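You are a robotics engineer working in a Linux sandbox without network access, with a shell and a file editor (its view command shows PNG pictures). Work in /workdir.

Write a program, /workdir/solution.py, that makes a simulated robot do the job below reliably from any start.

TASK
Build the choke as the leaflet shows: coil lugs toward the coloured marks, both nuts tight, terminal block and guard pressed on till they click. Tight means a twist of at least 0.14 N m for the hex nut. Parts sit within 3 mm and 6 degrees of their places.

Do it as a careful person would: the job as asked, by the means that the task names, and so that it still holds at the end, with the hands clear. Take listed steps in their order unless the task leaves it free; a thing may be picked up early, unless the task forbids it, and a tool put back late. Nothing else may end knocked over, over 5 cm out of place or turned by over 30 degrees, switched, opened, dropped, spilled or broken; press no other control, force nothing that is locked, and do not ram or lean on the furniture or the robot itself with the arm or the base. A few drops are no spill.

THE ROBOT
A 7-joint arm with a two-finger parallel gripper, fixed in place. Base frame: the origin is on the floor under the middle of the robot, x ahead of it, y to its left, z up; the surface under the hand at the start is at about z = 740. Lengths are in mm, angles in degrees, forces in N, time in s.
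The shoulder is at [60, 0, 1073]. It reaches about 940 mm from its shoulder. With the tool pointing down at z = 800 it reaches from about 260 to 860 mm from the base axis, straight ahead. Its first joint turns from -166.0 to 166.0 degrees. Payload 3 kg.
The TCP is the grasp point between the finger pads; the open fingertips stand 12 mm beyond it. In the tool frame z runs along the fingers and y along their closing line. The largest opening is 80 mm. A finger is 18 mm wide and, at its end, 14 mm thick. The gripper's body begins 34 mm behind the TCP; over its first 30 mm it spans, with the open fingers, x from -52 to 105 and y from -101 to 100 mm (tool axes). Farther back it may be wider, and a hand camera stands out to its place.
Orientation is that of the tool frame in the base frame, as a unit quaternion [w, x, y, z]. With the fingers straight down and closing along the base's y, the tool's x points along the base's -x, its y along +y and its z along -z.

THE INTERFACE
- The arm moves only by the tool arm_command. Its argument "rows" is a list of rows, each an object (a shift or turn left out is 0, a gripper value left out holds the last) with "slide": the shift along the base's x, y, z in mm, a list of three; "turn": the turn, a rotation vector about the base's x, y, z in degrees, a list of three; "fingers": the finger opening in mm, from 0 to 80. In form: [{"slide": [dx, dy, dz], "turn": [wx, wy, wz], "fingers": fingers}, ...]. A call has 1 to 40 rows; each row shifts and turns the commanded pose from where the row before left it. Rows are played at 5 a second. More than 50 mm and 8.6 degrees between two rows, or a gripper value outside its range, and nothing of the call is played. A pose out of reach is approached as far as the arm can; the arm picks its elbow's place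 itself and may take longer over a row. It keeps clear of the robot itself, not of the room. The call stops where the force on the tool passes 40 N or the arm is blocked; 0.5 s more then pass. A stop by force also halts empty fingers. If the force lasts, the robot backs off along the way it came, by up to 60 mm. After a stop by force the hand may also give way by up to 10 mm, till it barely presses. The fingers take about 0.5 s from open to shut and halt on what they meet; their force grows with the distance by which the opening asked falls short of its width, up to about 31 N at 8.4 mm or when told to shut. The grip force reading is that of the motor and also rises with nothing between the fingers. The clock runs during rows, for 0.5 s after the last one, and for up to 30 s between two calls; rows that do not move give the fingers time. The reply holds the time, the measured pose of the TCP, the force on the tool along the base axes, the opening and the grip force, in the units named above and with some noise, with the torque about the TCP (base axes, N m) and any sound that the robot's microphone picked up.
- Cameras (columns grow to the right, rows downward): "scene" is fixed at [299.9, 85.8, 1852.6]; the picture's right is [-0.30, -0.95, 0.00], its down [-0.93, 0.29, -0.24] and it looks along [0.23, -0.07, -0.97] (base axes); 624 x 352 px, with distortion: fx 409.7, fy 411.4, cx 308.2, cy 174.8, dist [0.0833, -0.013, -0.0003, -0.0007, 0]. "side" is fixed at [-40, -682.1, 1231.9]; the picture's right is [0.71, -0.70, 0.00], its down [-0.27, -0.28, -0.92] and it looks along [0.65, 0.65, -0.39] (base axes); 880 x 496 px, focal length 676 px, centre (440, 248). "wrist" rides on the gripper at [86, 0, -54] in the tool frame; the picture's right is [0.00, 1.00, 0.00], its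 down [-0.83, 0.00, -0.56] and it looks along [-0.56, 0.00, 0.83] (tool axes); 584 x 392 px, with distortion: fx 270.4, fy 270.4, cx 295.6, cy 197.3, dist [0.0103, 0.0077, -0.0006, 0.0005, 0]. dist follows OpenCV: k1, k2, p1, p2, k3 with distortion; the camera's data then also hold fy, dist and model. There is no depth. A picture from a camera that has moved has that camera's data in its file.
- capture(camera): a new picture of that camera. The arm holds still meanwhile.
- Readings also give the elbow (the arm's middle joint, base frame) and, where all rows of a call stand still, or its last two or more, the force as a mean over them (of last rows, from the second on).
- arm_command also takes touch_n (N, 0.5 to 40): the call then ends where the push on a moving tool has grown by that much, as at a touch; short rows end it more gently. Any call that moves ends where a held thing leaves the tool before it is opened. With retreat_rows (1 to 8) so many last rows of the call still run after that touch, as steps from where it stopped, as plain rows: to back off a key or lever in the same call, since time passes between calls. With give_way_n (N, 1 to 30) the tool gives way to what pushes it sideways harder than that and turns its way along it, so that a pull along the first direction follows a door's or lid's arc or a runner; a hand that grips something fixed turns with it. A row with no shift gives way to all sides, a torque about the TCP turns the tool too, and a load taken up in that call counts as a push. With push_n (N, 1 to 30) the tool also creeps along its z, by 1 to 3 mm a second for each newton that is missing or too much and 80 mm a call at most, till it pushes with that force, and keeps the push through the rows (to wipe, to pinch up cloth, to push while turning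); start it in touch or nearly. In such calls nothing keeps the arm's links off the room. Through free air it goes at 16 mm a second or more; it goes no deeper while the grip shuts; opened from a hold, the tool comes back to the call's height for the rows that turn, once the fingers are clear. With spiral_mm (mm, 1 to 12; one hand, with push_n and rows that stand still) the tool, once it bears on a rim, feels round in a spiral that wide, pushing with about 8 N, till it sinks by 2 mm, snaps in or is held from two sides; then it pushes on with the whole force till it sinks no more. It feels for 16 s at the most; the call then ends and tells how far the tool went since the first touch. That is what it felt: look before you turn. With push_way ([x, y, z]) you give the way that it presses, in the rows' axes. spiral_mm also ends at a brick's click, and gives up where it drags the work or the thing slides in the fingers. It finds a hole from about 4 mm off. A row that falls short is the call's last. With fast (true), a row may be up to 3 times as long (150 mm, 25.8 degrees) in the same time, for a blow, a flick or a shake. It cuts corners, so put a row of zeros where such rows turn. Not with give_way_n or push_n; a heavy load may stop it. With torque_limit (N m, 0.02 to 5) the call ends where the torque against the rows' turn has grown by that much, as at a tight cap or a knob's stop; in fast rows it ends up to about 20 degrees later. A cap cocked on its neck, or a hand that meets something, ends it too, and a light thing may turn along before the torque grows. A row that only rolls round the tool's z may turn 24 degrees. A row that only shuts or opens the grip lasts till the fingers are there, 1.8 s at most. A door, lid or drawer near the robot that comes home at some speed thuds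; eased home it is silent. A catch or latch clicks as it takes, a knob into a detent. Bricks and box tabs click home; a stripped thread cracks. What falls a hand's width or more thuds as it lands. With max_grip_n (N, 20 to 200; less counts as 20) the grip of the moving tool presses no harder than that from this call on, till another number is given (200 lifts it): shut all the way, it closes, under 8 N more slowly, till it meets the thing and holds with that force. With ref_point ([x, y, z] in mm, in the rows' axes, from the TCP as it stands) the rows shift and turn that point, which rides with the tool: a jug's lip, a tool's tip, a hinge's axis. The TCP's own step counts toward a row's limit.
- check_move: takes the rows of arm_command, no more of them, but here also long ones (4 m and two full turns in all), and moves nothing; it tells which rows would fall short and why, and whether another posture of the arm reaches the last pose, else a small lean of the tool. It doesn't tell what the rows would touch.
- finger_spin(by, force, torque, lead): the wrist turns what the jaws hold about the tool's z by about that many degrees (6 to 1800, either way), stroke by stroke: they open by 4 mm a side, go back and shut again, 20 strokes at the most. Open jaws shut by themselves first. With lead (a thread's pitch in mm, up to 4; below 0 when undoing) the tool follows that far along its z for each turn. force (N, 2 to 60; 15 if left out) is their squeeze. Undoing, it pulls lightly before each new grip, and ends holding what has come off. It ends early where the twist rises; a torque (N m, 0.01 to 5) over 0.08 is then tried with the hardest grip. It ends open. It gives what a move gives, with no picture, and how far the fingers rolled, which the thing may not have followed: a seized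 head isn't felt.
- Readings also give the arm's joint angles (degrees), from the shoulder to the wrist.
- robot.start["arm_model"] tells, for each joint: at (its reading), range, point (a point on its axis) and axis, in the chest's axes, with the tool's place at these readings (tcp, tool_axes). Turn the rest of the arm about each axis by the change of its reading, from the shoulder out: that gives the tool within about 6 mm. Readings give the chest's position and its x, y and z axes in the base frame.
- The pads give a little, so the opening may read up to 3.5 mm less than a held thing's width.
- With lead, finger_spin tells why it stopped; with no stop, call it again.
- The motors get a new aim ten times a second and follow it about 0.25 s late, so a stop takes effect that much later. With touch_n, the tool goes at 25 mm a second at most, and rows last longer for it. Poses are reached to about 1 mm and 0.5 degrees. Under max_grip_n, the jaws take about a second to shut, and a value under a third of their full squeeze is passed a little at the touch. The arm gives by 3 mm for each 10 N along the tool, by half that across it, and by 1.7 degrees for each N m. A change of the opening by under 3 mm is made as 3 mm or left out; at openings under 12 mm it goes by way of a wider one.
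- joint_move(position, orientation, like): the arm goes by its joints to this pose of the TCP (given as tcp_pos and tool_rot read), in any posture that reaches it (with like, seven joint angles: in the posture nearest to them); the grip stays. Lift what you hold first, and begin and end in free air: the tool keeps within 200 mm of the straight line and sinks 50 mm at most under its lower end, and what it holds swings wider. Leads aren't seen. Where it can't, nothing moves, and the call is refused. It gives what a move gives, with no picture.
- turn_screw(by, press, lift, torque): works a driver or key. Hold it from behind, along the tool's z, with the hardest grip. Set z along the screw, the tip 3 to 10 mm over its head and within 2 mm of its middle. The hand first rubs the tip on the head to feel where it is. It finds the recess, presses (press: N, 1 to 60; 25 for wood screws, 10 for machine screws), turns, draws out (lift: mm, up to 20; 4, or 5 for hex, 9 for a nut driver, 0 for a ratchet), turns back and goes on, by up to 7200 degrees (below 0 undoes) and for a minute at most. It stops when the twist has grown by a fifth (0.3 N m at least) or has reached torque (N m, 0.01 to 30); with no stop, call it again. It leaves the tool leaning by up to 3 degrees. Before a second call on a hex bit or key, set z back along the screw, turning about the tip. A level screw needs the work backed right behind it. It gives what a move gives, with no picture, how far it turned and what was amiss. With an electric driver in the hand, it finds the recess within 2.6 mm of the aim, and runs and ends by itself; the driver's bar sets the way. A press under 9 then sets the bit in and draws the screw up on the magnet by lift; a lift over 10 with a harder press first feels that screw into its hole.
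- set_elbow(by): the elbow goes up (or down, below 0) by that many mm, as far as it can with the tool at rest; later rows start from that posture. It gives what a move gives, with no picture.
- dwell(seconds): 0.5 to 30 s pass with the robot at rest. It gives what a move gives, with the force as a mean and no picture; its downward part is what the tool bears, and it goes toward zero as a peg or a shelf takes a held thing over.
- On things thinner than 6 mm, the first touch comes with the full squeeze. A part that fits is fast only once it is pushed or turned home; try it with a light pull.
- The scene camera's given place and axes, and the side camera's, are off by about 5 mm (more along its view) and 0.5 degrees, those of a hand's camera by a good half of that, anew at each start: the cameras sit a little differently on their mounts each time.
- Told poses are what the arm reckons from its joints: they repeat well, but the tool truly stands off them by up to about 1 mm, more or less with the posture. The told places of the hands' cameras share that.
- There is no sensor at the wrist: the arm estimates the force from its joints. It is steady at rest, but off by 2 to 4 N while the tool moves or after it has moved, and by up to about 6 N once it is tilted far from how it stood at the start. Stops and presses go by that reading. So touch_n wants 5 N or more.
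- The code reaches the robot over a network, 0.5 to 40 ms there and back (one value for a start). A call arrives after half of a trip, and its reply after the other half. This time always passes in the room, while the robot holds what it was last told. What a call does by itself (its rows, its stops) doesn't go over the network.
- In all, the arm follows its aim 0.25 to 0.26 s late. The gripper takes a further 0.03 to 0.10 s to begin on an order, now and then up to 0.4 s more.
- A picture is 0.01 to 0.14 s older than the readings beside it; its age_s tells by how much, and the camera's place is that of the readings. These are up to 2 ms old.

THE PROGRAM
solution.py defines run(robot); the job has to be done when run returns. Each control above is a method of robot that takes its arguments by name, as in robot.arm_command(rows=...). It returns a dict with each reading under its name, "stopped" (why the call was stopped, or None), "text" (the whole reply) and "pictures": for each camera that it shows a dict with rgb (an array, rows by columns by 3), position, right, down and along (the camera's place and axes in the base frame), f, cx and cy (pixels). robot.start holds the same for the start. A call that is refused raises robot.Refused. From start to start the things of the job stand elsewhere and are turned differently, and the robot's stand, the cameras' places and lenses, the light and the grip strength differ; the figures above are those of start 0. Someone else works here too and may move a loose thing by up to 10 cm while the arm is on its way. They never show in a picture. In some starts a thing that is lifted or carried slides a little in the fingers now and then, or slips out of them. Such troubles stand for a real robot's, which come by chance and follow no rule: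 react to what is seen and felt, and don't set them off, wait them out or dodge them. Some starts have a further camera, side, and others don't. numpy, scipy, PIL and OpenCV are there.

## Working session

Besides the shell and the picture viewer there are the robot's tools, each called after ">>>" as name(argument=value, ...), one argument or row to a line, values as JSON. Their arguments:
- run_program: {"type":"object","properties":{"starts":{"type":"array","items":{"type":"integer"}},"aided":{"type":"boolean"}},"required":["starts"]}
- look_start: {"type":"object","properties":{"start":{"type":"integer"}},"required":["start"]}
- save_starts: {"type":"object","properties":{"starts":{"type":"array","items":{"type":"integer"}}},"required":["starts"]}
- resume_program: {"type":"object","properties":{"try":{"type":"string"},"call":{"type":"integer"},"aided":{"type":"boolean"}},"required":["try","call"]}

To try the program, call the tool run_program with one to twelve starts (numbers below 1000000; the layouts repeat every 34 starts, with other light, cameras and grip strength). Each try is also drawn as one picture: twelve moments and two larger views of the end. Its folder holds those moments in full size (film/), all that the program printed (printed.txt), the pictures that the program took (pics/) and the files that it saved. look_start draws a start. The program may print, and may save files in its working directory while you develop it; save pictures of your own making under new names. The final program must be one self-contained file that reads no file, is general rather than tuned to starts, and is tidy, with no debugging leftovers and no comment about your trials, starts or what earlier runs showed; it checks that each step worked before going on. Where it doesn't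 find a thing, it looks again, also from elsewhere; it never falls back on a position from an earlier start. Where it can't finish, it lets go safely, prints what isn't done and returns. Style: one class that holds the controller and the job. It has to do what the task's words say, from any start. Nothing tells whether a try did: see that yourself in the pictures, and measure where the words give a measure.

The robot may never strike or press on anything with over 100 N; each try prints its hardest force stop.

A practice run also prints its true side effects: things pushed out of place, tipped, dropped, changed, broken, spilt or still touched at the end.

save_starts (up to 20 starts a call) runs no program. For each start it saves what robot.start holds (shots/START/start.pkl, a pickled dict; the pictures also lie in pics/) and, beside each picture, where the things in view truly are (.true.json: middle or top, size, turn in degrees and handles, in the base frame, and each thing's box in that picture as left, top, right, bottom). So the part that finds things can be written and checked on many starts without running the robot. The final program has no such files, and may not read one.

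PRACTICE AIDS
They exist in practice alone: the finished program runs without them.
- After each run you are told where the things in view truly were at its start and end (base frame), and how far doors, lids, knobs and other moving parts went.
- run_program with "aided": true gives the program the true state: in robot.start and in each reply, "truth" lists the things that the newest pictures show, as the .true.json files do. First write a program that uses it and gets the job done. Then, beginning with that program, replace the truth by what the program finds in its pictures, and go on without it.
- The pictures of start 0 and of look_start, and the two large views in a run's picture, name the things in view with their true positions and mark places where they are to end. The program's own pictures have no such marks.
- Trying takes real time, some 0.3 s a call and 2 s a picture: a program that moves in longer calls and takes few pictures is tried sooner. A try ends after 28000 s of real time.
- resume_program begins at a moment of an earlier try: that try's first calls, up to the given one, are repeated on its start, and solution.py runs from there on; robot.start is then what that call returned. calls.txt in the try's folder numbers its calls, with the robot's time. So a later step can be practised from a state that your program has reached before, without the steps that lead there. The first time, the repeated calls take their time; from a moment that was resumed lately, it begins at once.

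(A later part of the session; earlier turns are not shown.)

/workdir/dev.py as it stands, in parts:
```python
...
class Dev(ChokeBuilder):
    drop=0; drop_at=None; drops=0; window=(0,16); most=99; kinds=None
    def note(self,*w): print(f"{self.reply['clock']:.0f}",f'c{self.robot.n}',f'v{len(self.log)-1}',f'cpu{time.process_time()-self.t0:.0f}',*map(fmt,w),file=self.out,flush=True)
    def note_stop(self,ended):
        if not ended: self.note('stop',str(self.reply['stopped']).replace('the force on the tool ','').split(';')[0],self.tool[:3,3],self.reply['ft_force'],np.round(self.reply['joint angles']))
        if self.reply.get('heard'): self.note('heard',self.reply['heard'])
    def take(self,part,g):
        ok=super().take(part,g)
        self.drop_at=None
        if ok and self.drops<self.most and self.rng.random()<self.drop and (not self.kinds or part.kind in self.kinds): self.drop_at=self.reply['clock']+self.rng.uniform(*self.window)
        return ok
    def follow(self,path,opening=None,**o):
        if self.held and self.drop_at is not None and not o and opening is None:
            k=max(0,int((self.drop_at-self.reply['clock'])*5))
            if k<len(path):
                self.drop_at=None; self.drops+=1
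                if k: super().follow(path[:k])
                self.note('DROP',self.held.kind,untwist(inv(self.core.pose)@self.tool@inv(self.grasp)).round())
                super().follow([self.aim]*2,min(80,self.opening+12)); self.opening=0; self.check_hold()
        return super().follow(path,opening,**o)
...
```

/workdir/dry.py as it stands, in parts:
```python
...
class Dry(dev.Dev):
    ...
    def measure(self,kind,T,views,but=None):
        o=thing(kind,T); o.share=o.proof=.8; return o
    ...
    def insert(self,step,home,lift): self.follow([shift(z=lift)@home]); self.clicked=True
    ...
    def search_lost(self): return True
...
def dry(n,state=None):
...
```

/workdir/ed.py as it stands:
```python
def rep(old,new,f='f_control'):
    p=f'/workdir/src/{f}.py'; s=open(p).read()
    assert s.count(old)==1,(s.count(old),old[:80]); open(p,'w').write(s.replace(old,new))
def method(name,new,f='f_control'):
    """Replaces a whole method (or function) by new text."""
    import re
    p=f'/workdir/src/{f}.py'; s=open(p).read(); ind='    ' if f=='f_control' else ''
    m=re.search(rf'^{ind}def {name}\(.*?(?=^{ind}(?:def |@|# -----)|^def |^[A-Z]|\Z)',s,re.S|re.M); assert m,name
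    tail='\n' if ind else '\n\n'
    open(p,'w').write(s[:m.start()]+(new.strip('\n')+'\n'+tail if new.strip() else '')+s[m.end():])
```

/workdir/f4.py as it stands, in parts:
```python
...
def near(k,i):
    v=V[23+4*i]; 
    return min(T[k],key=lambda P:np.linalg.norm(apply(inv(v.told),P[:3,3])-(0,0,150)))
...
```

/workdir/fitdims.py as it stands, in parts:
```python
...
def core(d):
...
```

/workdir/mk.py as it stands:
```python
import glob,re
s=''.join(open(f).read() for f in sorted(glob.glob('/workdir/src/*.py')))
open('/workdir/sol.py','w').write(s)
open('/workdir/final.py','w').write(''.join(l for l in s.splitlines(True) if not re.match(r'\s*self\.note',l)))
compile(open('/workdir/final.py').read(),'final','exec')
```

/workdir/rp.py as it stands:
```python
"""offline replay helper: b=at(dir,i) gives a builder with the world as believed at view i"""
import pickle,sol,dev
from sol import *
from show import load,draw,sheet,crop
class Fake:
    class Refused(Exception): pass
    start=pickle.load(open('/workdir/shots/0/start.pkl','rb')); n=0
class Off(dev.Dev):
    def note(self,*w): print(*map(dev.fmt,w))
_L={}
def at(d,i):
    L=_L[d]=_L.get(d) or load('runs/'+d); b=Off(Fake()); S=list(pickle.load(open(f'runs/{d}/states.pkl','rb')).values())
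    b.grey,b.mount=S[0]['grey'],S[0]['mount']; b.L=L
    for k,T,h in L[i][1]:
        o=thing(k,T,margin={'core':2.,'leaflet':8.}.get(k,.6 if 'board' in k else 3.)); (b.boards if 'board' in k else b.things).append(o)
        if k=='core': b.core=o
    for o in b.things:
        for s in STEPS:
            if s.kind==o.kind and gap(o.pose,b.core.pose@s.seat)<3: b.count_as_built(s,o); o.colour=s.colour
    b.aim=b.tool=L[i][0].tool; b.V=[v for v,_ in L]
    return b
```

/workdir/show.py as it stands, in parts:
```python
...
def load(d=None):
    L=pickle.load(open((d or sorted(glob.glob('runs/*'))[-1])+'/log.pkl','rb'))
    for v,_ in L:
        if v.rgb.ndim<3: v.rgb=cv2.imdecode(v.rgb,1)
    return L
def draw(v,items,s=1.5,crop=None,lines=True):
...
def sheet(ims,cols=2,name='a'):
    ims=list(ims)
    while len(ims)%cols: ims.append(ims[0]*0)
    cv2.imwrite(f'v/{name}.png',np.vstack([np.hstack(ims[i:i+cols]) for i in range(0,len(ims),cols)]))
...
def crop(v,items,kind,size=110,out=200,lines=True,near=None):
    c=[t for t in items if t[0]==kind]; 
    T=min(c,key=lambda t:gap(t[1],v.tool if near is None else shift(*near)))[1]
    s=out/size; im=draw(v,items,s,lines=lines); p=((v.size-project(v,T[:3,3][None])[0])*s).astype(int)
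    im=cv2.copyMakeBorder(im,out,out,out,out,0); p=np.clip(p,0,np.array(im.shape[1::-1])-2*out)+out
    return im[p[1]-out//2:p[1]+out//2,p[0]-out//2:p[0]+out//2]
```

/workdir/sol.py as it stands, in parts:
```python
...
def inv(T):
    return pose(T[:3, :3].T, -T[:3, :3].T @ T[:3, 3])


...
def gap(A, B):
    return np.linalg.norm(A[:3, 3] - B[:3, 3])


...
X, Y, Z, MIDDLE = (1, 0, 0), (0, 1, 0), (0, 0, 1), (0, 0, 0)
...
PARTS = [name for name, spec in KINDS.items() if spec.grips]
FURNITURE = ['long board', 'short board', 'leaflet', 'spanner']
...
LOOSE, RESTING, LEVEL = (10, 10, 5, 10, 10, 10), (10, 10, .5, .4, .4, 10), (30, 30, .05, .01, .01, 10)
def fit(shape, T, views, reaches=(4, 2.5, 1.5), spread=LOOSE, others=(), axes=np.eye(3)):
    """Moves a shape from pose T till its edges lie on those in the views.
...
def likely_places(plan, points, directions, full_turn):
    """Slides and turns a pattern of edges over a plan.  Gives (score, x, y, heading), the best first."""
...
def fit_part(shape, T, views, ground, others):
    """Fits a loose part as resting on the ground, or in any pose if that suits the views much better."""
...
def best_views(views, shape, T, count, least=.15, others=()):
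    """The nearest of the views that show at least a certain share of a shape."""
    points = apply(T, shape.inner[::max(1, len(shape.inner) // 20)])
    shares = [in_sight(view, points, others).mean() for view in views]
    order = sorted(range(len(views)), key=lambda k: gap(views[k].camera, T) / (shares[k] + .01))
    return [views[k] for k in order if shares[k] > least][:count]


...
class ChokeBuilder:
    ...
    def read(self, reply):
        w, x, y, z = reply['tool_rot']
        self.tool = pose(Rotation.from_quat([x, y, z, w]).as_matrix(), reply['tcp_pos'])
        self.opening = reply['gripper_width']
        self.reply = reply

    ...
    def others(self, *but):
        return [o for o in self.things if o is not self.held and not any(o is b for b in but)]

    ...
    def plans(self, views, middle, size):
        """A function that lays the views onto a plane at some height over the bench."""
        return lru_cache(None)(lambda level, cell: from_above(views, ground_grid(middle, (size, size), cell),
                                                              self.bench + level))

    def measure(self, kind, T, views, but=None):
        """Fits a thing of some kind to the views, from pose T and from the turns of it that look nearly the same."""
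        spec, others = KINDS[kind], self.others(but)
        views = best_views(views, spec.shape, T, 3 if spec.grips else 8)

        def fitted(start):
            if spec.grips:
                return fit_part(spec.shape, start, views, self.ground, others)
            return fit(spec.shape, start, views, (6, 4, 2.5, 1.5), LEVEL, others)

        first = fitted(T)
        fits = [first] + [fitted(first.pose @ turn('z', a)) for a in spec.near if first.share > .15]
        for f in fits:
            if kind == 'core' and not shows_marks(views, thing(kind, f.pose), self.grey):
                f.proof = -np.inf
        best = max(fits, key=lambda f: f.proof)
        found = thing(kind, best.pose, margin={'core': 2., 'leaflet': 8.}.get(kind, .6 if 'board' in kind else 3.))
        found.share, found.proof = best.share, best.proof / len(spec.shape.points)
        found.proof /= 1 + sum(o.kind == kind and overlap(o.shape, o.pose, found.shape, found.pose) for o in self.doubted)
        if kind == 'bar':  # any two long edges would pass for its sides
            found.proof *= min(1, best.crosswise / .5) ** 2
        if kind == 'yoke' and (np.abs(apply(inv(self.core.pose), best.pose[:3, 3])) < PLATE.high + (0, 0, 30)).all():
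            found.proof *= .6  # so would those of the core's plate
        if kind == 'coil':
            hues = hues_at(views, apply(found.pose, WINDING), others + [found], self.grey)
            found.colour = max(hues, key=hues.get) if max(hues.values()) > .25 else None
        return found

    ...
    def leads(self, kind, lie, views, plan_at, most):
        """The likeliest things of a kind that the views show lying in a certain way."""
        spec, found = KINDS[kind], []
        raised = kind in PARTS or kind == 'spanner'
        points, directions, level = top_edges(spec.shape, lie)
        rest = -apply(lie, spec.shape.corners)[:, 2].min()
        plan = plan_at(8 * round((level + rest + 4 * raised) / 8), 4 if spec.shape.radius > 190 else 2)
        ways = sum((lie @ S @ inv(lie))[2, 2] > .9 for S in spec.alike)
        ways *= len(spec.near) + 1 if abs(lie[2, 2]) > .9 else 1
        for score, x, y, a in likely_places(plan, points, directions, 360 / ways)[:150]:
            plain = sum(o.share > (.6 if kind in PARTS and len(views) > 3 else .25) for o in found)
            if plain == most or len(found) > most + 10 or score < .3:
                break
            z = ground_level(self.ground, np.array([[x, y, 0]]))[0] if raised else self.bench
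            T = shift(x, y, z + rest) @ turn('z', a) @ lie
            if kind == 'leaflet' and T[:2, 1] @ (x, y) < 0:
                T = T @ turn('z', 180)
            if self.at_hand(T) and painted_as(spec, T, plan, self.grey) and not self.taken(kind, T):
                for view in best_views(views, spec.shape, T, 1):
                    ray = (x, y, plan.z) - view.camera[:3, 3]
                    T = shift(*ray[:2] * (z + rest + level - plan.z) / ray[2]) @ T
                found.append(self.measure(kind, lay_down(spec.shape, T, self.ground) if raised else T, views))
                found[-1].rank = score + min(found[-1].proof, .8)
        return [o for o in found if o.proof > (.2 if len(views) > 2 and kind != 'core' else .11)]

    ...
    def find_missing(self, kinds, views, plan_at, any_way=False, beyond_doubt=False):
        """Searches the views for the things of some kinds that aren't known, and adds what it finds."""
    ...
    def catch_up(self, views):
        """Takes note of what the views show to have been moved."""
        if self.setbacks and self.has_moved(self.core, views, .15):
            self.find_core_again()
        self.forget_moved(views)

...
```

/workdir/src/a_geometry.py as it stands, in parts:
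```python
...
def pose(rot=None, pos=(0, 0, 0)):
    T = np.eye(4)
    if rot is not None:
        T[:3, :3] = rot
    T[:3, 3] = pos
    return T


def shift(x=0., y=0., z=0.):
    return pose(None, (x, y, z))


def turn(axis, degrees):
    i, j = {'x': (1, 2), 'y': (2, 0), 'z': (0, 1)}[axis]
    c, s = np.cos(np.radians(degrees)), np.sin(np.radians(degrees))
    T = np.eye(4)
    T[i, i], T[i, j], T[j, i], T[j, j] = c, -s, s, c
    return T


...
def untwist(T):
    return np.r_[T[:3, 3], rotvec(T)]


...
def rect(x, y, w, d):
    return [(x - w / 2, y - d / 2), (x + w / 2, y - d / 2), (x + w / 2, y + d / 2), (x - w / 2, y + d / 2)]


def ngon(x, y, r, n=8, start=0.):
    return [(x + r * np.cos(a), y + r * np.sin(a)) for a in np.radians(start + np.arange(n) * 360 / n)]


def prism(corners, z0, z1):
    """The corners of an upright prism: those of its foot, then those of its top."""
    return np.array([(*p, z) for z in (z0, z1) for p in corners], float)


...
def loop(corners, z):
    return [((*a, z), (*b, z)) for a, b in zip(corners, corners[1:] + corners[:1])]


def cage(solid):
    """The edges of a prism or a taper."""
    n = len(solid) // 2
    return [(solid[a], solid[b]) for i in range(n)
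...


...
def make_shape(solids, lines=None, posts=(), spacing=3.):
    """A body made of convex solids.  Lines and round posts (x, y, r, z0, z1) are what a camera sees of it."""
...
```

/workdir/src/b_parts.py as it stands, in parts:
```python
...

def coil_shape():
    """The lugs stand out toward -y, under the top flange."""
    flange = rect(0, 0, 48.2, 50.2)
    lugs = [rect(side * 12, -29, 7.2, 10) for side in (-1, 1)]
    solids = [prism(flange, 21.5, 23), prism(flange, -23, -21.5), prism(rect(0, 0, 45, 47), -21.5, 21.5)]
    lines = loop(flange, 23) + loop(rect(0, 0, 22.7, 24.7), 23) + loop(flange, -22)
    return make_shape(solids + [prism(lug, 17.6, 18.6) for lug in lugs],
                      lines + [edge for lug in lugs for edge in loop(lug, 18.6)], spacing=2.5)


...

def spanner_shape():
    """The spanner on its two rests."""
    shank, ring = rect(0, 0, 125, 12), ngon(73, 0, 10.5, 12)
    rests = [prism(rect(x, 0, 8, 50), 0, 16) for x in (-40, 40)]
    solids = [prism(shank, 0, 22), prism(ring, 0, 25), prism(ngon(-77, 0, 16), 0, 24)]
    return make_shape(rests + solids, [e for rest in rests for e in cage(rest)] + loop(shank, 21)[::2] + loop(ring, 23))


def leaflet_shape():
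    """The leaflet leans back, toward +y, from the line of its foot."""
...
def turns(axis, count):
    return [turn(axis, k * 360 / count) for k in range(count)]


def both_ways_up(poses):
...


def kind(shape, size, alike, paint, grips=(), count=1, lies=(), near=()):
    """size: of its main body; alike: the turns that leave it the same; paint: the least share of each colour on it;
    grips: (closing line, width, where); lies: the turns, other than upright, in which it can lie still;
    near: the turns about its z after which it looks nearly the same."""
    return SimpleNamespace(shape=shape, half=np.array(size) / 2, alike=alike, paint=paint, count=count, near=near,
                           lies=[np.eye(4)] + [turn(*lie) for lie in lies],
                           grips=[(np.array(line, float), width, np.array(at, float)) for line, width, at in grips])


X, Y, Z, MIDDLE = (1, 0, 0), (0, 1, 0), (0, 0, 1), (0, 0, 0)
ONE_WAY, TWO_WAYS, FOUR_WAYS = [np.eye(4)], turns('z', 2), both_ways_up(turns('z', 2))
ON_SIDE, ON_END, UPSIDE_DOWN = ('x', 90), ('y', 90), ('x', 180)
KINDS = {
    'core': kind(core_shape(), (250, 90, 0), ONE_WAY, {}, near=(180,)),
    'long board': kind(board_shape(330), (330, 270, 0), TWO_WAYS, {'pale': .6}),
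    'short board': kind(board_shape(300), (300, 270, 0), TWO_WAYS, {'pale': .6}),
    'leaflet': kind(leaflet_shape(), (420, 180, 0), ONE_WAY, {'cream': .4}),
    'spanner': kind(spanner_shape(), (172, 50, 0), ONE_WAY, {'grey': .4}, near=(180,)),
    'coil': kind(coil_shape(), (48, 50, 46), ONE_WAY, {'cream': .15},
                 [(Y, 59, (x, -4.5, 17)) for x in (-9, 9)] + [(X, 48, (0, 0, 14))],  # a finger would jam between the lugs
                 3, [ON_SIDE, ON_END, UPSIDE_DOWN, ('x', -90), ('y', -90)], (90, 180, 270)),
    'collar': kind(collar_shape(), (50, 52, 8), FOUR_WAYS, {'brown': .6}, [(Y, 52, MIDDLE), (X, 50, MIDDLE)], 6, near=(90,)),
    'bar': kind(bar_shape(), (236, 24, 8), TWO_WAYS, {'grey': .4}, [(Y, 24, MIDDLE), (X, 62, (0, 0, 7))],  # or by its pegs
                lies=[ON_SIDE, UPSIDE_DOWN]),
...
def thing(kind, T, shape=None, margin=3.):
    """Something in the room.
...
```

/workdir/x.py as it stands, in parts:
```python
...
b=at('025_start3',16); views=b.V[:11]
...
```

View /workdir/v/a.png

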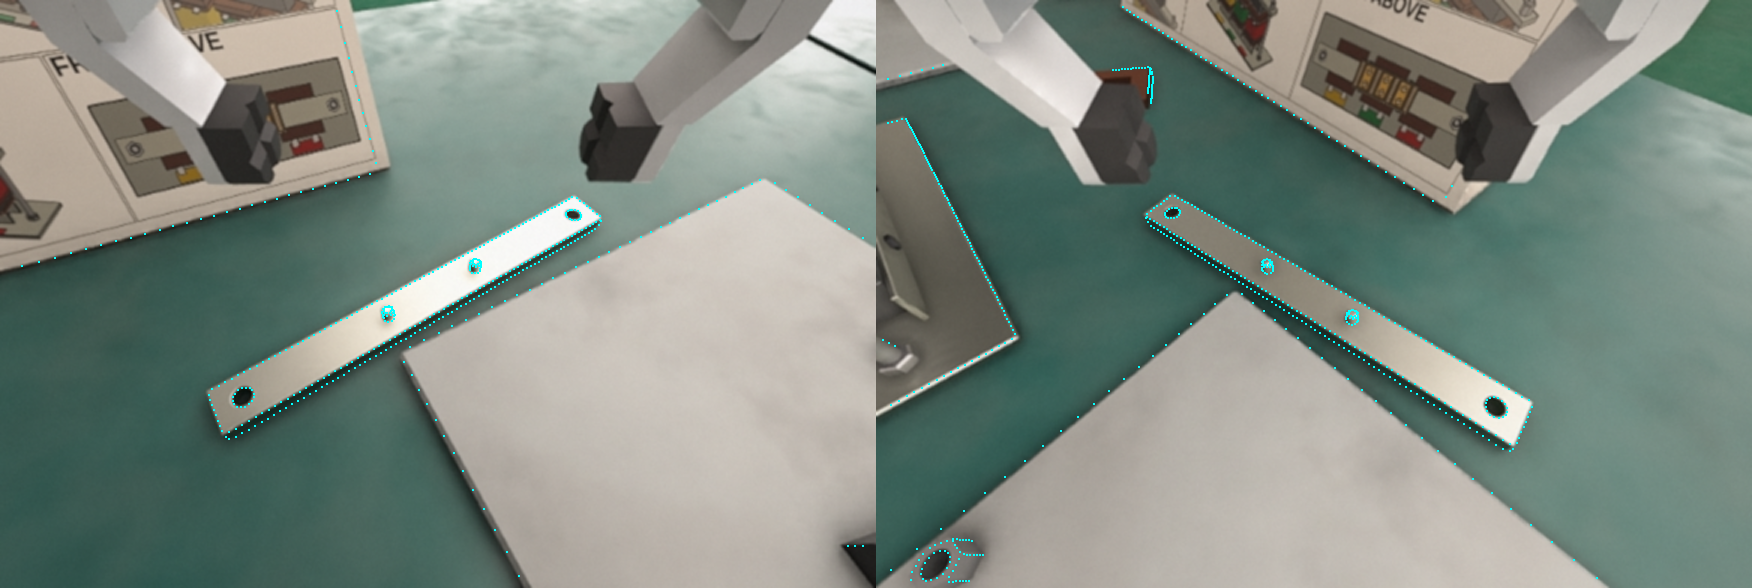

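```bash
cd /workdir && sed -i "s/    b.grey,b.mount=S\[0\]\['grey'\],S\[0\]\['mount'\]; b.L=L/    b.grey,b.mount=(S[0]['grey'],S[0]['mount']) if S else (np.array([176.,170,161]),inv(L[-1][0].told)@L[-1][0].camera); b.L=L/" rp.py && cat >> x.py <<'E'
T=max((b.measure('spanner',shift(x,y,748)@turn('z',a),views) for _,x,y,a in likely_places(plan,points,directions,180)[:40] if np.hypot(x-690,y-10)<60),key=lambda o:o.proof); print(untwist(T.pose),T.share,T.proof)
V=best_views(views,spec.shape,T.pose,3)
sheet([crop(v,[('spanner',T.pose,0)],'spanner',size=220,out=440,lines=l) for l in (True,False) for v in V],3)
E
python x.py
```

```text
23.0
[   0.75 1118.31  140.05   43.33] False [1118.6   146.17  748.      0.      0.   -134.82] 0.19 -0.05 3
[   0.74  242.31 1008.05   46.67] False [ 243.64 1008.47  748.     -0.     -0.   -134.7 ] 0.24 -0.01 2
[   0.74 1022.31   30.05   46.67] False [1024.08   33.8   748.     -0.      0.     45.26] 0.26 0.0 2
[   0.74 1040.31   48.05   43.33] False [1041.81   51.78  748.     -0.      0.     45.52] 0.25 0.0 2
[  0.72 650.31  34.05 143.33] True [651.85  33.65 747.99  -0.    -0.   144.71] 0.37 0.22 5
[   0.7   830.31 -161.95   46.67] False [ 827.93 -163.46  748.     -0.     -0.   -134.88] 0.19 -0.05 3
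[651.85  33.65 747.99  -0.    -0.   144.71] 0.36920841144894234 0.2199189659489109[ WARN:0@1.664] global loadsave.cpp:1063 imwrite_ Unsupported depth image for selected encoder is fallbacked to CV_8U.
```

View /workdir/v/a.png

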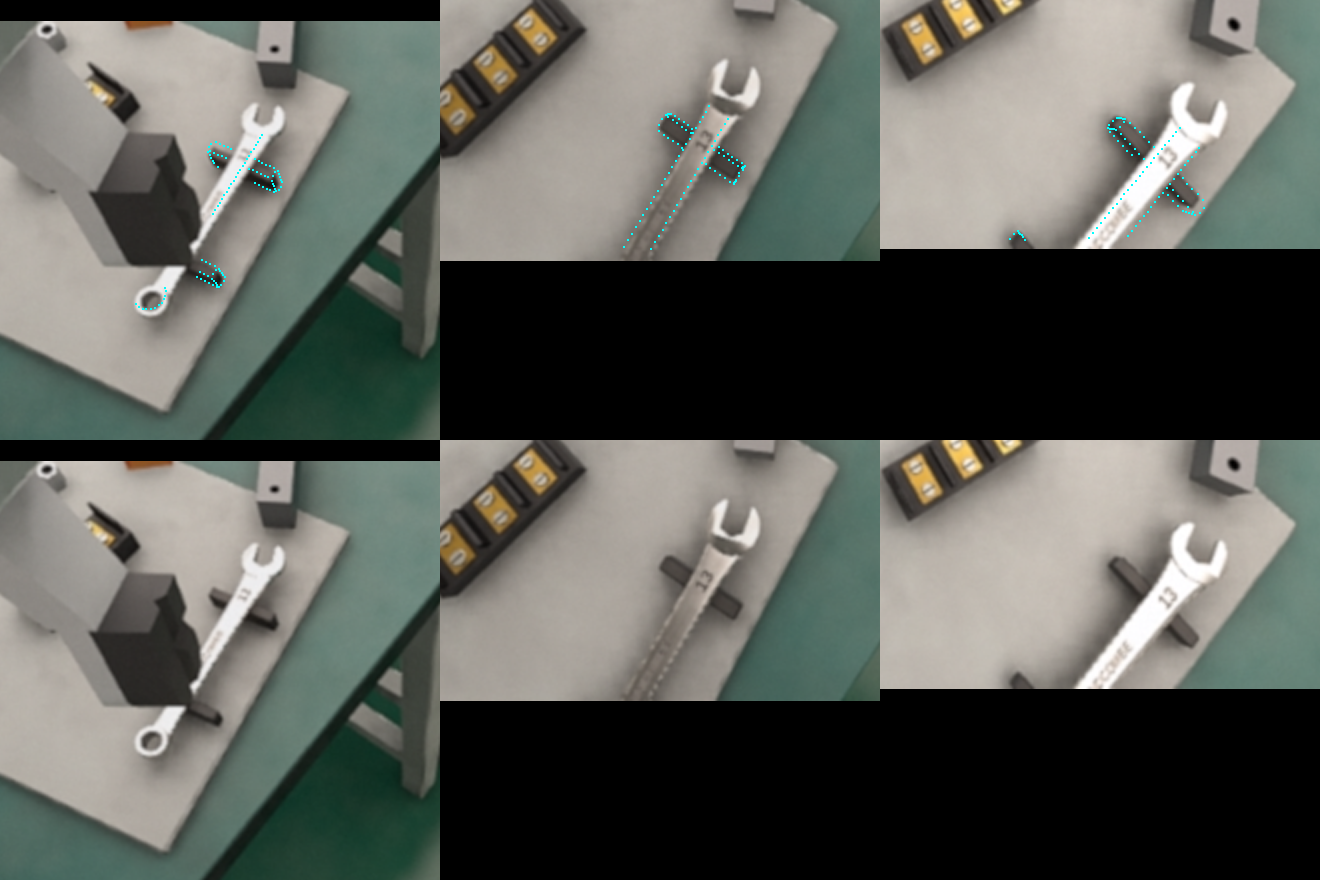

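```bash
cd /workdir && cat > x.py <<'E'
from rp import *
import glob
D=[]
for d in sorted(glob.glob('runs/024*'))[:10]:
    b=at(d[5:],20); o=next(o for o in b.things if o.kind=='spanner'); V=b.V[:16]
    for v in V: v.camera=v.told@b.mount
    D.append((best_views(V,o.shape,o.pose,3,.7),o.pose))
def shape(p):
    shank=np.array([(p['x0'],-p['w0']),(p['x1'],-p['w1']),(p['x1'],p['w1']),(p['x0'],p['w0'])])
    rests=[prism(rect(x,0,p['rw'],p['rl']),0,p['rh']) for x in (-40,40)]
    ring=ngon(p['rx'],0,p['rr'],12)
    solids=[prism(shank,p['rh'],p['sz']),prism(ring,p['rh'],p['rz']),prism(ngon(-77,0,16),0,24)]
    return make_shape(rests+solids,[e for r in rests for e in cage(r)]+loop(shank,p['sz'])[::2]+loop(ring,p['rz'])+loop(ngon(p['rx'],0,p['hr'],12),p['rz']))
p=dict(x0=-60,x1=60,w0=7.5,w1=5.5,rw=8,rl=50,rh=16,sz=21,rx=73,rr=10.5,rz=23,hr=7)
def score(p,P=None):
    s=shape(p); F=[fit(s,T,V,(2.5,1.5),LEVEL) for V,T in D]; return np.mean([f.share for f in F]),F
best,F=score(p); print(best,[round(f.share,2) for f in F])
for it,h in enumerate((2,1,1,.5)):
    for k in p:
        if k in('x0','x1'): continue
        for sgn in(1,-1):
            for _ in range(4):
                q=dict(p); q[k]+=sgn*h; s,G=score(q)
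                if s>best+.001: best,p,F=s,q,G
                else: break
    D=[(V,f.pose) for (V,_),f in zip(D,F)]; print(round(best,3),p,flush=True)
print([round(f.share,2) for f in F])
E
OMP_NUM_THREADS=1 python x.py
```

```text
0.36857073181368866 [np.float64(0.38), np.float64(0.37), np.float64(0.37), np.float64(0.43), np.float64(0.28), np.float64(0.36), np.float64(0.38), np.float64(0.37), np.float64(0.29), np.float64(0.45)]
0.503 {'x0': -60, 'x1': 60, 'w0': 1.5, 'w1': 5.5, 'rw': 6, 'rl': 50, 'rh': 12, 'sz': 19, 'rx': 75, 'rr': 10.5, 'rz': 19, 'hr': 7}
0.571 {'x0': -60, 'x1': 60, 'w0': 3.5, 'w1': 4.5, 'rw': 7, 'rl': 49, 'rh': 12, 'sz': 18, 'rx': 75, 'rr': 10.5, 'rz': 19, 'hr': 7}
0.573 {'x0': -60, 'x1': 60, 'w0': 1.5, 'w1': 4.5, 'rw': 7, 'rl': 49, 'rh': 12, 'sz': 18, 'rx': 75, 'rr': 10.5, 'rz': 19, 'hr': 7}
0.576 {'x0': -60, 'x1': 60, 'w0': 1.5, 'w1': 4.5, 'rw': 7, 'rl': 49, 'rh': 11.5, 'sz': 18, 'rx': 75, 'rr': 10.5, 'rz': 19, 'hr': 7}
[np.float64(0.5), np.float64(0.61), np.float64(0.69), np.float64(0.61), np.float64(0.49), np.float64(0.55), np.float64(0.57), np.float64(0.62), np.float64(0.54), np.float64(0.58)]
```

```bash
cd /workdir && cat > y.py <<'E'
from ed import *
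method('spanner_shape','''
def spanner_shape():
    """The spanner on its two rests."""
    shank, ring = np.array([(-60, -7), (60, -4.5), (60, 4.5), (-60, 7)]), ngon(75, 0, 10.5, 12)
    rests = [prism(rect(x, 0, 7, 49), 0, 12) for x in (-40, 40)]
    solids = [prism(shank, 12, 18), prism(ring, 12, 19), prism(ngon(-77, 0, 16), 0, 22)]
    lines = loop(shank, 18)[::2] + loop(ring, 19) + loop(ngon(75, 0, 7, 12), 19)
    return make_shape(rests + solids, lines + [edge for rest in rests for edge in cage(rest)])
''','b_parts')
E
python y.py && python mk.py && cat > sf.py <<'E'
"""Replays the furniture search of logged surveys."""
from rp import *
import glob,sys
from multiprocessing import Pool
def one(d):
    b=at(d[5:],20); b.note=lambda *w:0; old={o.kind:o.pose for o in b.boards+b.things}
    k=next(i for i,(v,T) in enumerate(b.L) if len(T)>2); V=b.V[:k]
    for v in V: v.camera=v.told@b.mount
    b.things=[b.core]; b.boards=[]; b.built={}
    b.find_missing(FURNITURE,V,b.plans(V,b.core.pose[:3,3],1400))
    return d[5:]+' '+' '.join(f"{o.share:.2f}/{o.proof:.2f}/{gap(o.pose,old.get(o.kind,o.pose)):.0f}" for o in b.boards+b.things[1:])
for s in Pool(2).imap(one,sorted(sum((glob.glob(a) for a in sys.argv[1:]),[]))): print(s,flush=True)
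E
export OMP_NUM_THREADS=1 OPENBLAS_NUM_THREADS=1; python sf.py 'runs/025_start3' 'runs/023*' 'runs/022*'
```

```text
022_start1 0.36/0.39/1 0.49/0.82/2 0.62/0.73/1 0.37/0.29/1
022_start19 0.57/1.17/1 0.58/1.09/1 0.63/0.82/1 0.47/0.37/3
022_start20 0.44/0.69/1 0.47/0.82/1 0.75/1.18/1 0.53/0.57/3
022_start21 0.43/0.65/1 0.46/0.71/1 0.64/1.28/1 0.48/0.46/2
022_start22 0.52/1.14/2 0.49/0.89/1 0.84/1.15/0 0.45/0.74/3
022_start23 0.53/0.99/1 0.34/0.32/3 0.39/0.25/9 0.41/0.31/3
022_start24 0.45/0.69/2 0.51/0.94/2 0.79/0.99/4 0.45/0.52/4
022_start25 0.51/0.89/0 0.63/1.47/0 0.61/0.68/0 0.49/0.43/3
022_start29 0.53/1.01/1 0.64/1.51/0 0.79/1.09/0 0.49/0.44/3
022_start30 0.38/0.47/1 0.58/1.20/0 0.79/1.05/1 0.47/0.45/2
022_start31 0.52/0.91/1 0.49/0.77/1 0.82/0.88/2 0.41/0.33/2
022_start33 0.58/1.15/1 0.59/1.21/1 0.71/0.83/2 0.44/0.52/1
023_start11 0.60/1.16/1 0.59/1.04/1 0.72/0.88/8 0.52/0.58/3
023_start12 0.41/0.55/1 0.35/0.34/1 0.43/0.34/1 0.38/0.33/4
023_start13 0.61/1.25/2 0.63/1.17/1 0.72/0.88/2 0.47/0.47/4
023_start20 0.47/0.81/1 0.45/0.74/1 0.85/1.40/1 0.50/0.49/4
023_start27 0.47/0.80/1 0.55/1.04/1 0.88/1.27/2 0.48/0.45/4
023_start28 0.45/0.60/2 0.39/0.53/2 0.54/0.56/2 0.41/0.34/3
023_start31 0.52/0.90/1 0.46/0.67/1 0.83/0.89/1 0.39/0.29/3
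023_start35 0.58/1.14/1 0.52/0.95/1 0.73/0.94/1 0.48/0.57/3
023_start48 0.38/0.56/4 0.49/0.71/4 0.70/1.20/2 0.49/0.56/3
023_start56 0.48/0.90/0 0.57/1.16/0 0.78/1.02/1 0.50/0.79/3
023_start6 0.58/1.29/0 0.65/1.56/0 0.68/0.77/5 0.52/0.69/3
023_start66 0.50/0.86/1 0.50/0.94/1 0.65/1.08/9 0.47/0.38/4
025_start3 0.54/0.91/1 0.59/1.08/1 0.64/0.59/1 0.37/0.24/0
```

```bash
cd /workdir && cat > y.py <<'E'
from ed import *
rep("(.2 if len(views) > 2 and kind != 'core' else .11)","(.2 if len(views) > 2 and kind in PARTS else .11)")
E
python y.py; python mk.py; export OMP_NUM_THREADS=1 OPENBLAS_NUM_THREADS=1; cat > x.py <<'E'
from rp import *
b=at('024_start44',73); V=b.V[73:76]; b.setbacks=1
it=iter(V); b.look_at=lambda *a,**k: next(it)
b.lost=[thing('coil',b.core.pose@shift(206,-54,178))]
print(b.search_lost())
sheet([draw(v,[(o.kind,o.pose) for o in b.things],s=1) for v in V],3)
E
python x.py; cat > y.py <<'E'
from dry import *
import pickle
for d in ('024_start42','024_start39'):
    S=pickle.load(open(f'runs/{d}/states.pkl','rb')); k=list(S)[-1]
    b,s=dry(0,S[k]); print(d,k,s); print(b.lines[:14])
E
python y.py
```

```text
gone coil [450.79 571.37 767.03]
found coil red [471.08 583.61 762.88  -0.02  -0.23  -0.26] 0.85 1.38
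fallen coil (([135. -14.  31.  35. 101. 109.] 0.62 0.59) ([135. -14.  32.  35. 101. 109.] 0.61 0.58))
True
024_start42 ('nut at the red end', 722) 0: cpu 34 motion 164s setbacks 1 DRAG nut PUSH nut nut(15,25) guard(33,10)
['STEP nut at the red end', 'direct None', 'move nut None', 'move nut None', 'push nut None', 'SETBACK the nut lies so that the hand cannot take it', 'STEP nut at the red end', 'direct None', 'move nut None', 'move nut None', 'push nut (True [-21.96 -18.63  -0.02  -0.05   0.14   0.  ] [ 40.31 803.03 767.87   0.     0.   -20.  ])', 'direct None', 'move nut None', 'move nut None']
024_start39 ('nut at the red end', 544) 0: cpu 20 motion 184s setbacks 0 DRAG nut nut(15,-32) PUSH block block(32,39)
['STEP nut at the red end', 'direct None', 'move nut None', 'move nut None', 'push nut (True [21.56 19.09 -5.79  0.06  0.01 -2.57] [ 41.28 583.38 774.03 -59.75  41.47  24.18])', 'direct None', 'move nut (15 -32 29 [0. 0. 1.] [ 80.45 570.44 763.72 109.55 -31.1  -11.04])', 'direct (13 0 27 3.51)', 'STEP terminal block', 'direct None', 'move block None', 'move block None', 'push block (False [ 24.69 -14.82  -0.44  -0.09  -0.04  -0.  ] [ 53.04 642.62 754.   185.98  -0.     0.  ])', 'direct None']
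```

View /workdir/v/a.png

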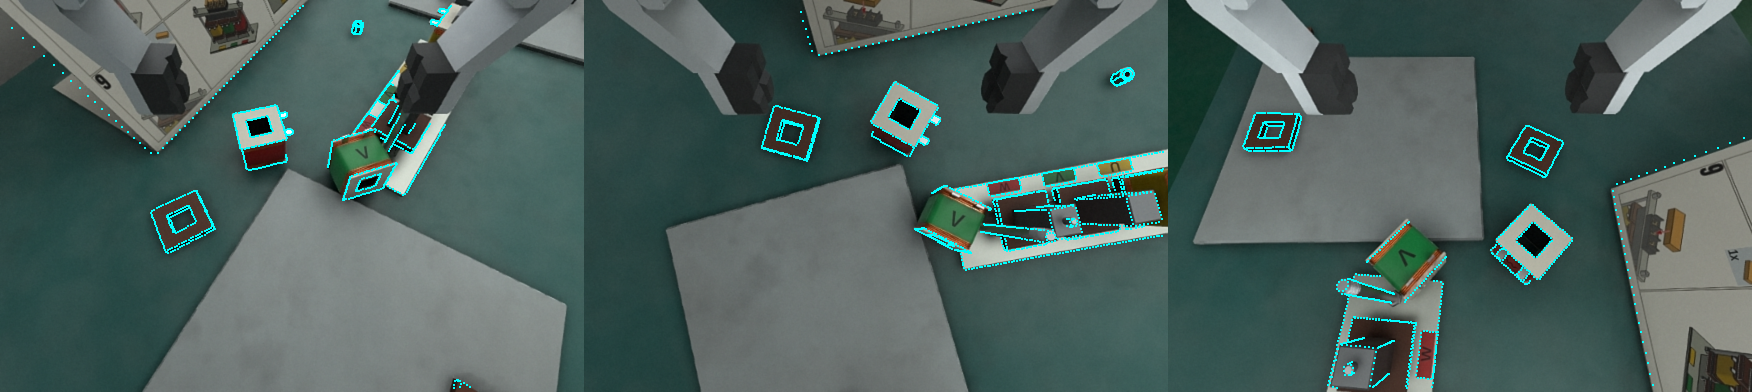

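```bash
cd /workdir && cat > y.py <<'E'
from ed import *
rep("    lines = loop(flange, 23) + loop(rect(0, 0, 22.7, 24.7), 23) + loop(flange, -22)\n","    lines = loop(flange, 23) + loop(flange, -22) + [edge for z in (-23, 23) for edge in loop(rect(0, 0, 22.7, 24.7), z)]\n",'b_parts')
E
python y.py; python mk.py; export OMP_NUM_THREADS=1 OPENBLAS_NUM_THREADS=1; cat > x.py <<'E'
from rp import *
b=at('024_start44',73); V=b.V[73:76]; b.setbacks=1
it=iter(V); b.look_at=lambda *a,**k: next(it)
b.lost=[thing('coil',b.core.pose@shift(206,-54,178))]
print(b.search_lost()); o=b.things[-1]
R=[]
for F in (np.eye(4),turn('x',180)):
    for a in (0,90,180,270):
        f=fit_part(o.shape,o.pose@F@turn('z',a),V,b.ground,b.others(o)); R.append(f); print(F[2,2],a,round(f.share,2),round(f.proof))
best=sorted(R,key=lambda f:-f.proof)
sheet([crop(v,[('coil',f.pose,0)]+[(q.kind,q.pose,0) for q in b.others(o) if q.kind!='coil'],'coil',size=120,out=360,lines=l) for f,l in ((best[0],True),(best[1],True),(best[0],False)) for v in V],3)
E
python x.py
```

```text
gone coil [450.79 571.37 767.03]
found coil red [470.99 583.51 763.08 179.65  -0.44  -0.14] 0.80 0.88
fallen coil (([136. -14.  31.  34. 101. 109.] 0.60 0.53) ([137. -14.  31. -84.  28. -29.] 0.53 0.52))
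True
1.0 0 0.58 130
1.0 90 0.5 107
1.0 180 0.5 117
1.0 270 0.45 95
-1.0 0 0.57 136
-1.0 90 0.5 101
-1.0 180 0.6 72
-1.0 270 0.5 102
```

View /workdir/v/a.png

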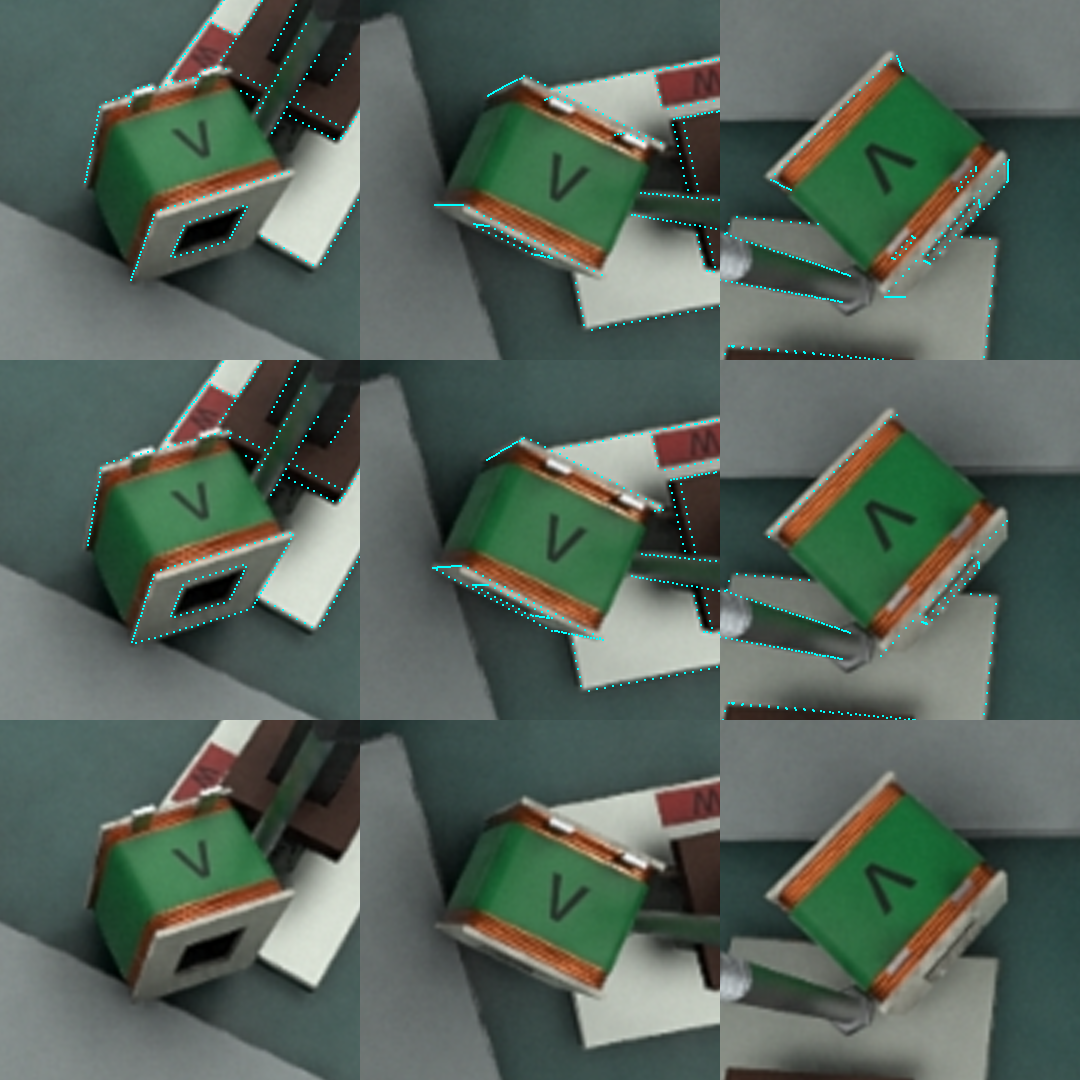

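```bash
cd /workdir && sed -n '/^def along_lines/,/^def clearance/p;/^def overlap/,$p' src/a_geometry.py; grep -n 'shape\.points\|shape\.directions\|\.near\b' src/*.py | cut -c1-170
```

```text
def along_lines(lines, spacing):
    """Points spread along the lines, and the line's direction at each."""
    lines = np.array(lines, float)
    span = lines[:, 1] - lines[:, 0]
    counts = np.maximum(1, np.round(np.linalg.norm(span, axis=1) / spacing - .3)).astype(int)
    which = np.repeat(np.arange(len(lines)), counts)
    part = np.concatenate([(np.arange(n) + .75) / (n + .5) for n in counts])
    return lines[which, 0] + span[which] * part[:, None], unit(span[which])


def make_shape(solids, lines=None, posts=(), spacing=3.):
    """A body made of convex solids.  Lines and round posts (x, y, r, z0, z1) are what a camera sees of it."""
    faces = [np.unique(ConvexHull(s).equations.round(5), axis=0) for s in solids]
    most = max(map(len, faces))
    frame = [edge for s in solids for edge in cage(s)]
    corners = np.concatenate(solids)
    points, directions = along_lines(lines or frame, spacing)
    return SimpleNamespace(
        solids=solids, corners=corners, low=corners.min(0), high=corners.max(0),
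        planes=np.array([np.r_[f, np.tile(f[:1], (most - len(f), 1))] for f in faces]),
        frame=np.r_[corners, along_lines(frame, max(spacing, 4.))[0]],
        inner=np.concatenate([.3 * s.mean(0) + .7 * along_lines(cage(s), 3 * spacing)[0] for s in solids]),
        radius=np.linalg.norm(corners, axis=1).max(),
        points=points, directions=directions, posts=posts)


def outside(shape, points):
    """How far each point, given in the shape's frame, is outside it at least."""
    return (shape.planes[..., :3] @ points.T + shape.planes[..., 3:]).max(1).min(0)


def clearance(a, A, b, B, enough=30.):
def overlap(a, A, b, B):
    """Whether a good share of shape a at pose A is inside shape b at pose B."""
    return gap(A, B) < a.radius + b.radius and (outside(b, apply(inv(B) @ A, a.inner)) < -.5).mean() > .1


def hidden(shape, eye, points, grow):
    """Which points the shape, grown by some mm, hides from the eye (all in the shape's frame)."""
    normals = shape.planes[..., :3]
    room = (grow - shape.planes[..., 3] - normals @ eye)[..., None]
    rate = normals @ (points - eye).T
    rate[np.abs(rate) < 1e-9] = 1e-9
    reach = room / rate
    enter = np.where(rate < 0, reach, 0).max(1).clip(0, None)
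    leave = np.where(rate > 0, reach, 1).min(1).clip(None, 1)
    return (enter < leave).any(0)


def outline(shape, eye):
    """The points and directions of a shape's edges, with the sides of its posts as seen from the eye."""
    points, directions = [shape.points], [shape.directions]
    for x, y, r, z0, z1 in shape.posts:
        toward = eye[:2] - (x, y)
        half = np.arccos(min(r / (np.linalg.norm(toward) + 1e-9), 1))
        z = np.linspace(z0, z1, max(3, int((z1 - z0) / 3)))
        for a in np.arctan2(toward[1], toward[0]) + np.array([-half, half]):
            points.append(np.c_[np.full(len(z), x + r * np.cos(a)), np.full(len(z), y + r * np.sin(a)), z])
            directions.append(np.tile(UP, (len(z), 1)))
    return np.concatenate(points), np.concatenate(directions)


src/a_geometry.py:203:    points, directions = [shape.points], [shape.directions]
src/d_search.py:50:    seen = ~hidden(shape, apply(inv(lie), 1e4 * UP), shape.points, -.3)
src/d_search.py:51:    points, directions = apply(lie, shape.points[seen]), apply(lie, shape.directions[seen])
src/d_search.py:148:    like = np.array([(S @ turn('z', a))[:3, :3] for S in spec.alike for a in (0, *spec.near)])
src/d_search.py:173:            seen = ~hidden(spec.shape, 1e4 * line, spec.shape.points, -.3) & (np.abs(spec.shape.directions @ line) < .9)
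src/d_search.py:174:            points, directions = (apply(lie, v[seen])[:, :2] for v in (spec.shape.points, spec.shape.directions))
src/f_control.py:549:        fits = [first] + [fitted(first.pose @ turn('z', a)) for a in spec.near if first.share > .15]
src/f_control.py:555:        found.share, found.proof = best.share, best.proof / len(spec.shape.points)
src/f_control.py:584:        ways *= len(spec.near) + 1 if abs(lie[2, 2]) > .9 else 1
```

```bash
cd /workdir && cat > y.py <<'E'
from ed import *
method('coil_shape','''
def coil_shape(end=1):
    """The lugs stand out toward -y, under the top flange.  end: the flange that is in full view."""
    flange = rect(0, 0, 48.2, 50.2)
    lugs = [rect(side * 12, -29, 7.2, 10) for side in (-1, 1)]
    solids = [prism(flange, 21.5, 23), prism(flange, -23, -21.5), prism(rect(0, 0, 45, 47), -21.5, 21.5)]
    lines = loop(flange, 23 * end) + loop(rect(0, 0, 22.7, 24.7), 23 * end) + loop(flange, -22 * end)
    lines += [edge for lug in lugs for edge in loop(lug, 18.1 + end / 2)]
    return make_shape(solids + [prism(lug, 17.6, 18.6) for lug in lugs], lines, spacing=2.5,
                      underside=coil_shape(-1) if end > 0 else None)
''','b_parts')
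rep('''def make_shape(solids, lines=None, posts=(), spacing=3.):
    """A body made of convex solids.  Lines and round posts (x, y, r, z0, z1) are what a camera sees of it."""''',
'''def make_shape(solids, lines=None, posts=(), spacing=3., underside=None):
    """A body made of convex solids.  Lines and round posts (x, y, r, z0, z1) are what a camera sees of it.

    underside: the shape with other lines, for a look from below.
    """''','a_geometry')
rep("posts=posts)","posts=posts, underside=underside)",'a_geometry')
rep("    points, directions = [shape.points], [shape.directions]\n","    shape = shape.underside if shape.underside and eye[2] < 0 else shape\n    points, directions = [shape.points], [shape.directions]\n",'a_geometry')
rep("def kind(shape, size, alike, paint, grips=(), count=1, lies=(), near=()):","def kind(shape, size, alike, paint, grips=(), count=1, lies=(), near=ONE_WAY):",'b_parts')
rep("near: the turns about its z after which it looks nearly the same.","near: the turns after which it looks nearly the same.",'b_parts')
rep('''X, Y, Z, MIDDLE = (1, 0, 0), (0, 1, 0), (0, 0, 1), (0, 0, 0)
ONE_WAY, TWO_WAYS, FOUR_WAYS = [np.eye(4)], turns('z', 2), both_ways_up(turns('z', 2))
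ON_SIDE, ON_END, UPSIDE_DOWN = ('x', 90), ('y', 90), ('x', 180)
''','','b_parts')
rep('''def kind(shape,''','''X, Y, Z, MIDDLE = (1, 0, 0), (0, 1, 0), (0, 0, 1), (0, 0, 0)
ONE_WAY, TWO_WAYS, FOUR_WAYS = [np.eye(4)], turns('z', 2), both_ways_up(turns('z', 2))
ON_SIDE, ON_END, UPSIDE_DOWN = ('x', 90), ('y', 90), ('x', 180)


def kind(shape,''','b_parts')
rep("ONE_WAY, {}, near=(180,)),","ONE_WAY, {}, near=TWO_WAYS),",'b_parts')
rep("{'grey': .4}, near=(180,)),","{'grey': .4}, near=TWO_WAYS),",'b_parts')
rep("3, [ON_SIDE, ON_END, UPSIDE_DOWN, ('x', -90), ('y', -90)], (90, 180, 270)),","3, [ON_SIDE], both_ways_up(turns('z', 4))),",'b_parts')
rep("(X, 50, MIDDLE)], 6, near=(90,)),","(X, 50, MIDDLE)],\n                   6, near=turns('z', 4)[:2]),",'b_parts')
rep("[(S @ turn('z', a))[:3, :3] for S in spec.alike for a in (0, *spec.near)]","[(S @ N)[:3, :3] for S in spec.alike for N in spec.near]",'d_search')
rep("[fitted(first.pose @ turn('z', a)) for a in spec.near if first.share > .15]","[fitted(first.pose @ N) for N in spec.near[1:] if first.share > .15]")
rep("        best = max(fits, key=lambda f: f.proof)\n        found = thing(","        best = max(fits, key=lambda f: f.proof * (.9 if f.pose[2, 2] < -.7 else 1))\n        found = thing(")
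rep('''        ways = sum((lie @ S @ inv(lie))[2, 2] > .9 for S in spec.alike)
        ways *= len(spec.near) + 1 if abs(lie[2, 2]) > .9 else 1
''','''        ways = sum((lie @ S @ N @ inv(lie))[2, 2] > .9 for S in spec.alike for N in spec.near)
''')
E
python y.py; python mk.py; export OMP_NUM_THREADS=1 OPENBLAS_NUM_THREADS=1; time python x.py | head -12; grep -H 'coil' runs/02[0-4]*/notes.txt | grep -E 'inspect coil.*\(\(-?0\.[0-6]|inspect coil.*\(\(-1' | cut -d: -f1 | uniq -c
```

```text
gone coil [450.79 571.37 767.03]
found coil red [471.08 583.61 762.88  -0.02  -0.23  -0.26] 0.85 1.38
fallen coil (([ 137.  -14.   31.  -36. -109.  104.] 0.59 0.81) ([ 137.  -14.   31.  -36. -109.  104.] 0.58 0.79))
True
1.0 0 0.58 175
1.0 90 0.53 139
1.0 180 0.59 86
1.0 270 0.5 132
-1.0 0 0.59 86
-1.0 90 0.52 134
-1.0 180 0.53 149
-1.0 270 0.48 122
      1 runs/020_start26/notes.txt
      4 runs/020_start27/notes.txt
     13 runs/021_start11/notes.txt
      1 runs/021_start3/notes.txt
      3 runs/024_start42/notes.txt
     12 runs/024_start44/notes.txt
     18 runs/024_start47/notes.txt
real	0m40.568s
user	0m40.150s
sys	0m0.341s
```

```bash
cd /workdir
python - <<'E'
s=open('/workdir/dev.py').read()
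s=s.replace("self.rng.random()<self.drop and (not self.kinds or part.kind in self.kinds):","self.rng.random()<(self.drop.get(part.kind,0) if isinstance(self.drop,dict) else self.drop) and (part.kind not in self.dropped or part.kind in('collar','coil')):")
s=s.replace("self.drop_at=None; self.drops+=1","self.drop_at=None; self.drops+=1; self.dropped=self.dropped+(self.held.kind,)").replace("kinds=None","dropped=()")
open('/workdir/dev.py','w').write(s)
E
cat > solution.py <<'E'
import sys; sys.path.insert(0,'/workdir')
import dev
def run(robot): dev.run(robot,drop=dict(collar=.06,coil=.25,yoke=.45,bar=.45,nut=.1,block=.5,guard=.5),window=(1,13),most=4)
E
export OMP_NUM_THREADS=1 OPENBLAS_NUM_THREADS=1; python sv.py 'runs/02[34]*' | awk '{print $1,$5,$7,$8,$9,$10,$11,$12,$13,$14,$15}' | tr '\n' ';'
```

```text
023_start11 16 [] bad []      ;023_start12 14 [] bad []      ;023_start13 14 [] bad []      ;023_start20 10 [] bad [('nut', [463.0, 27.0, 6.0], np.float64(0.76), np.float64(1.02))] ;023_start27 12 [] bad []      ;023_start28 14 [] bad []      ;023_start31 12 [] bad []      ;023_start35 11 [] bad []      ;023_start48 11 [] bad []      ;023_start56 15 [] bad []      ;023_start6 12 [] bad []      ;023_start66 13 [] bad []      ;024_start36 15 ['guard'] bad []      ;024_start37 15 [] bad []      ;024_start38 12 [] bad []      ;024_start39 14 [] bad []      ;024_start41 15 [] bad []      ;024_start42 14 [] bad []      ;024_start43 13 [] bad []      ;024_start44 14 [] bad []      ;024_start47 13 [] bad []      ;024_start49 13 [] bad []      ;024_start50 15 [] bad []      ;024_start51 12 [] bad []      ;
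```

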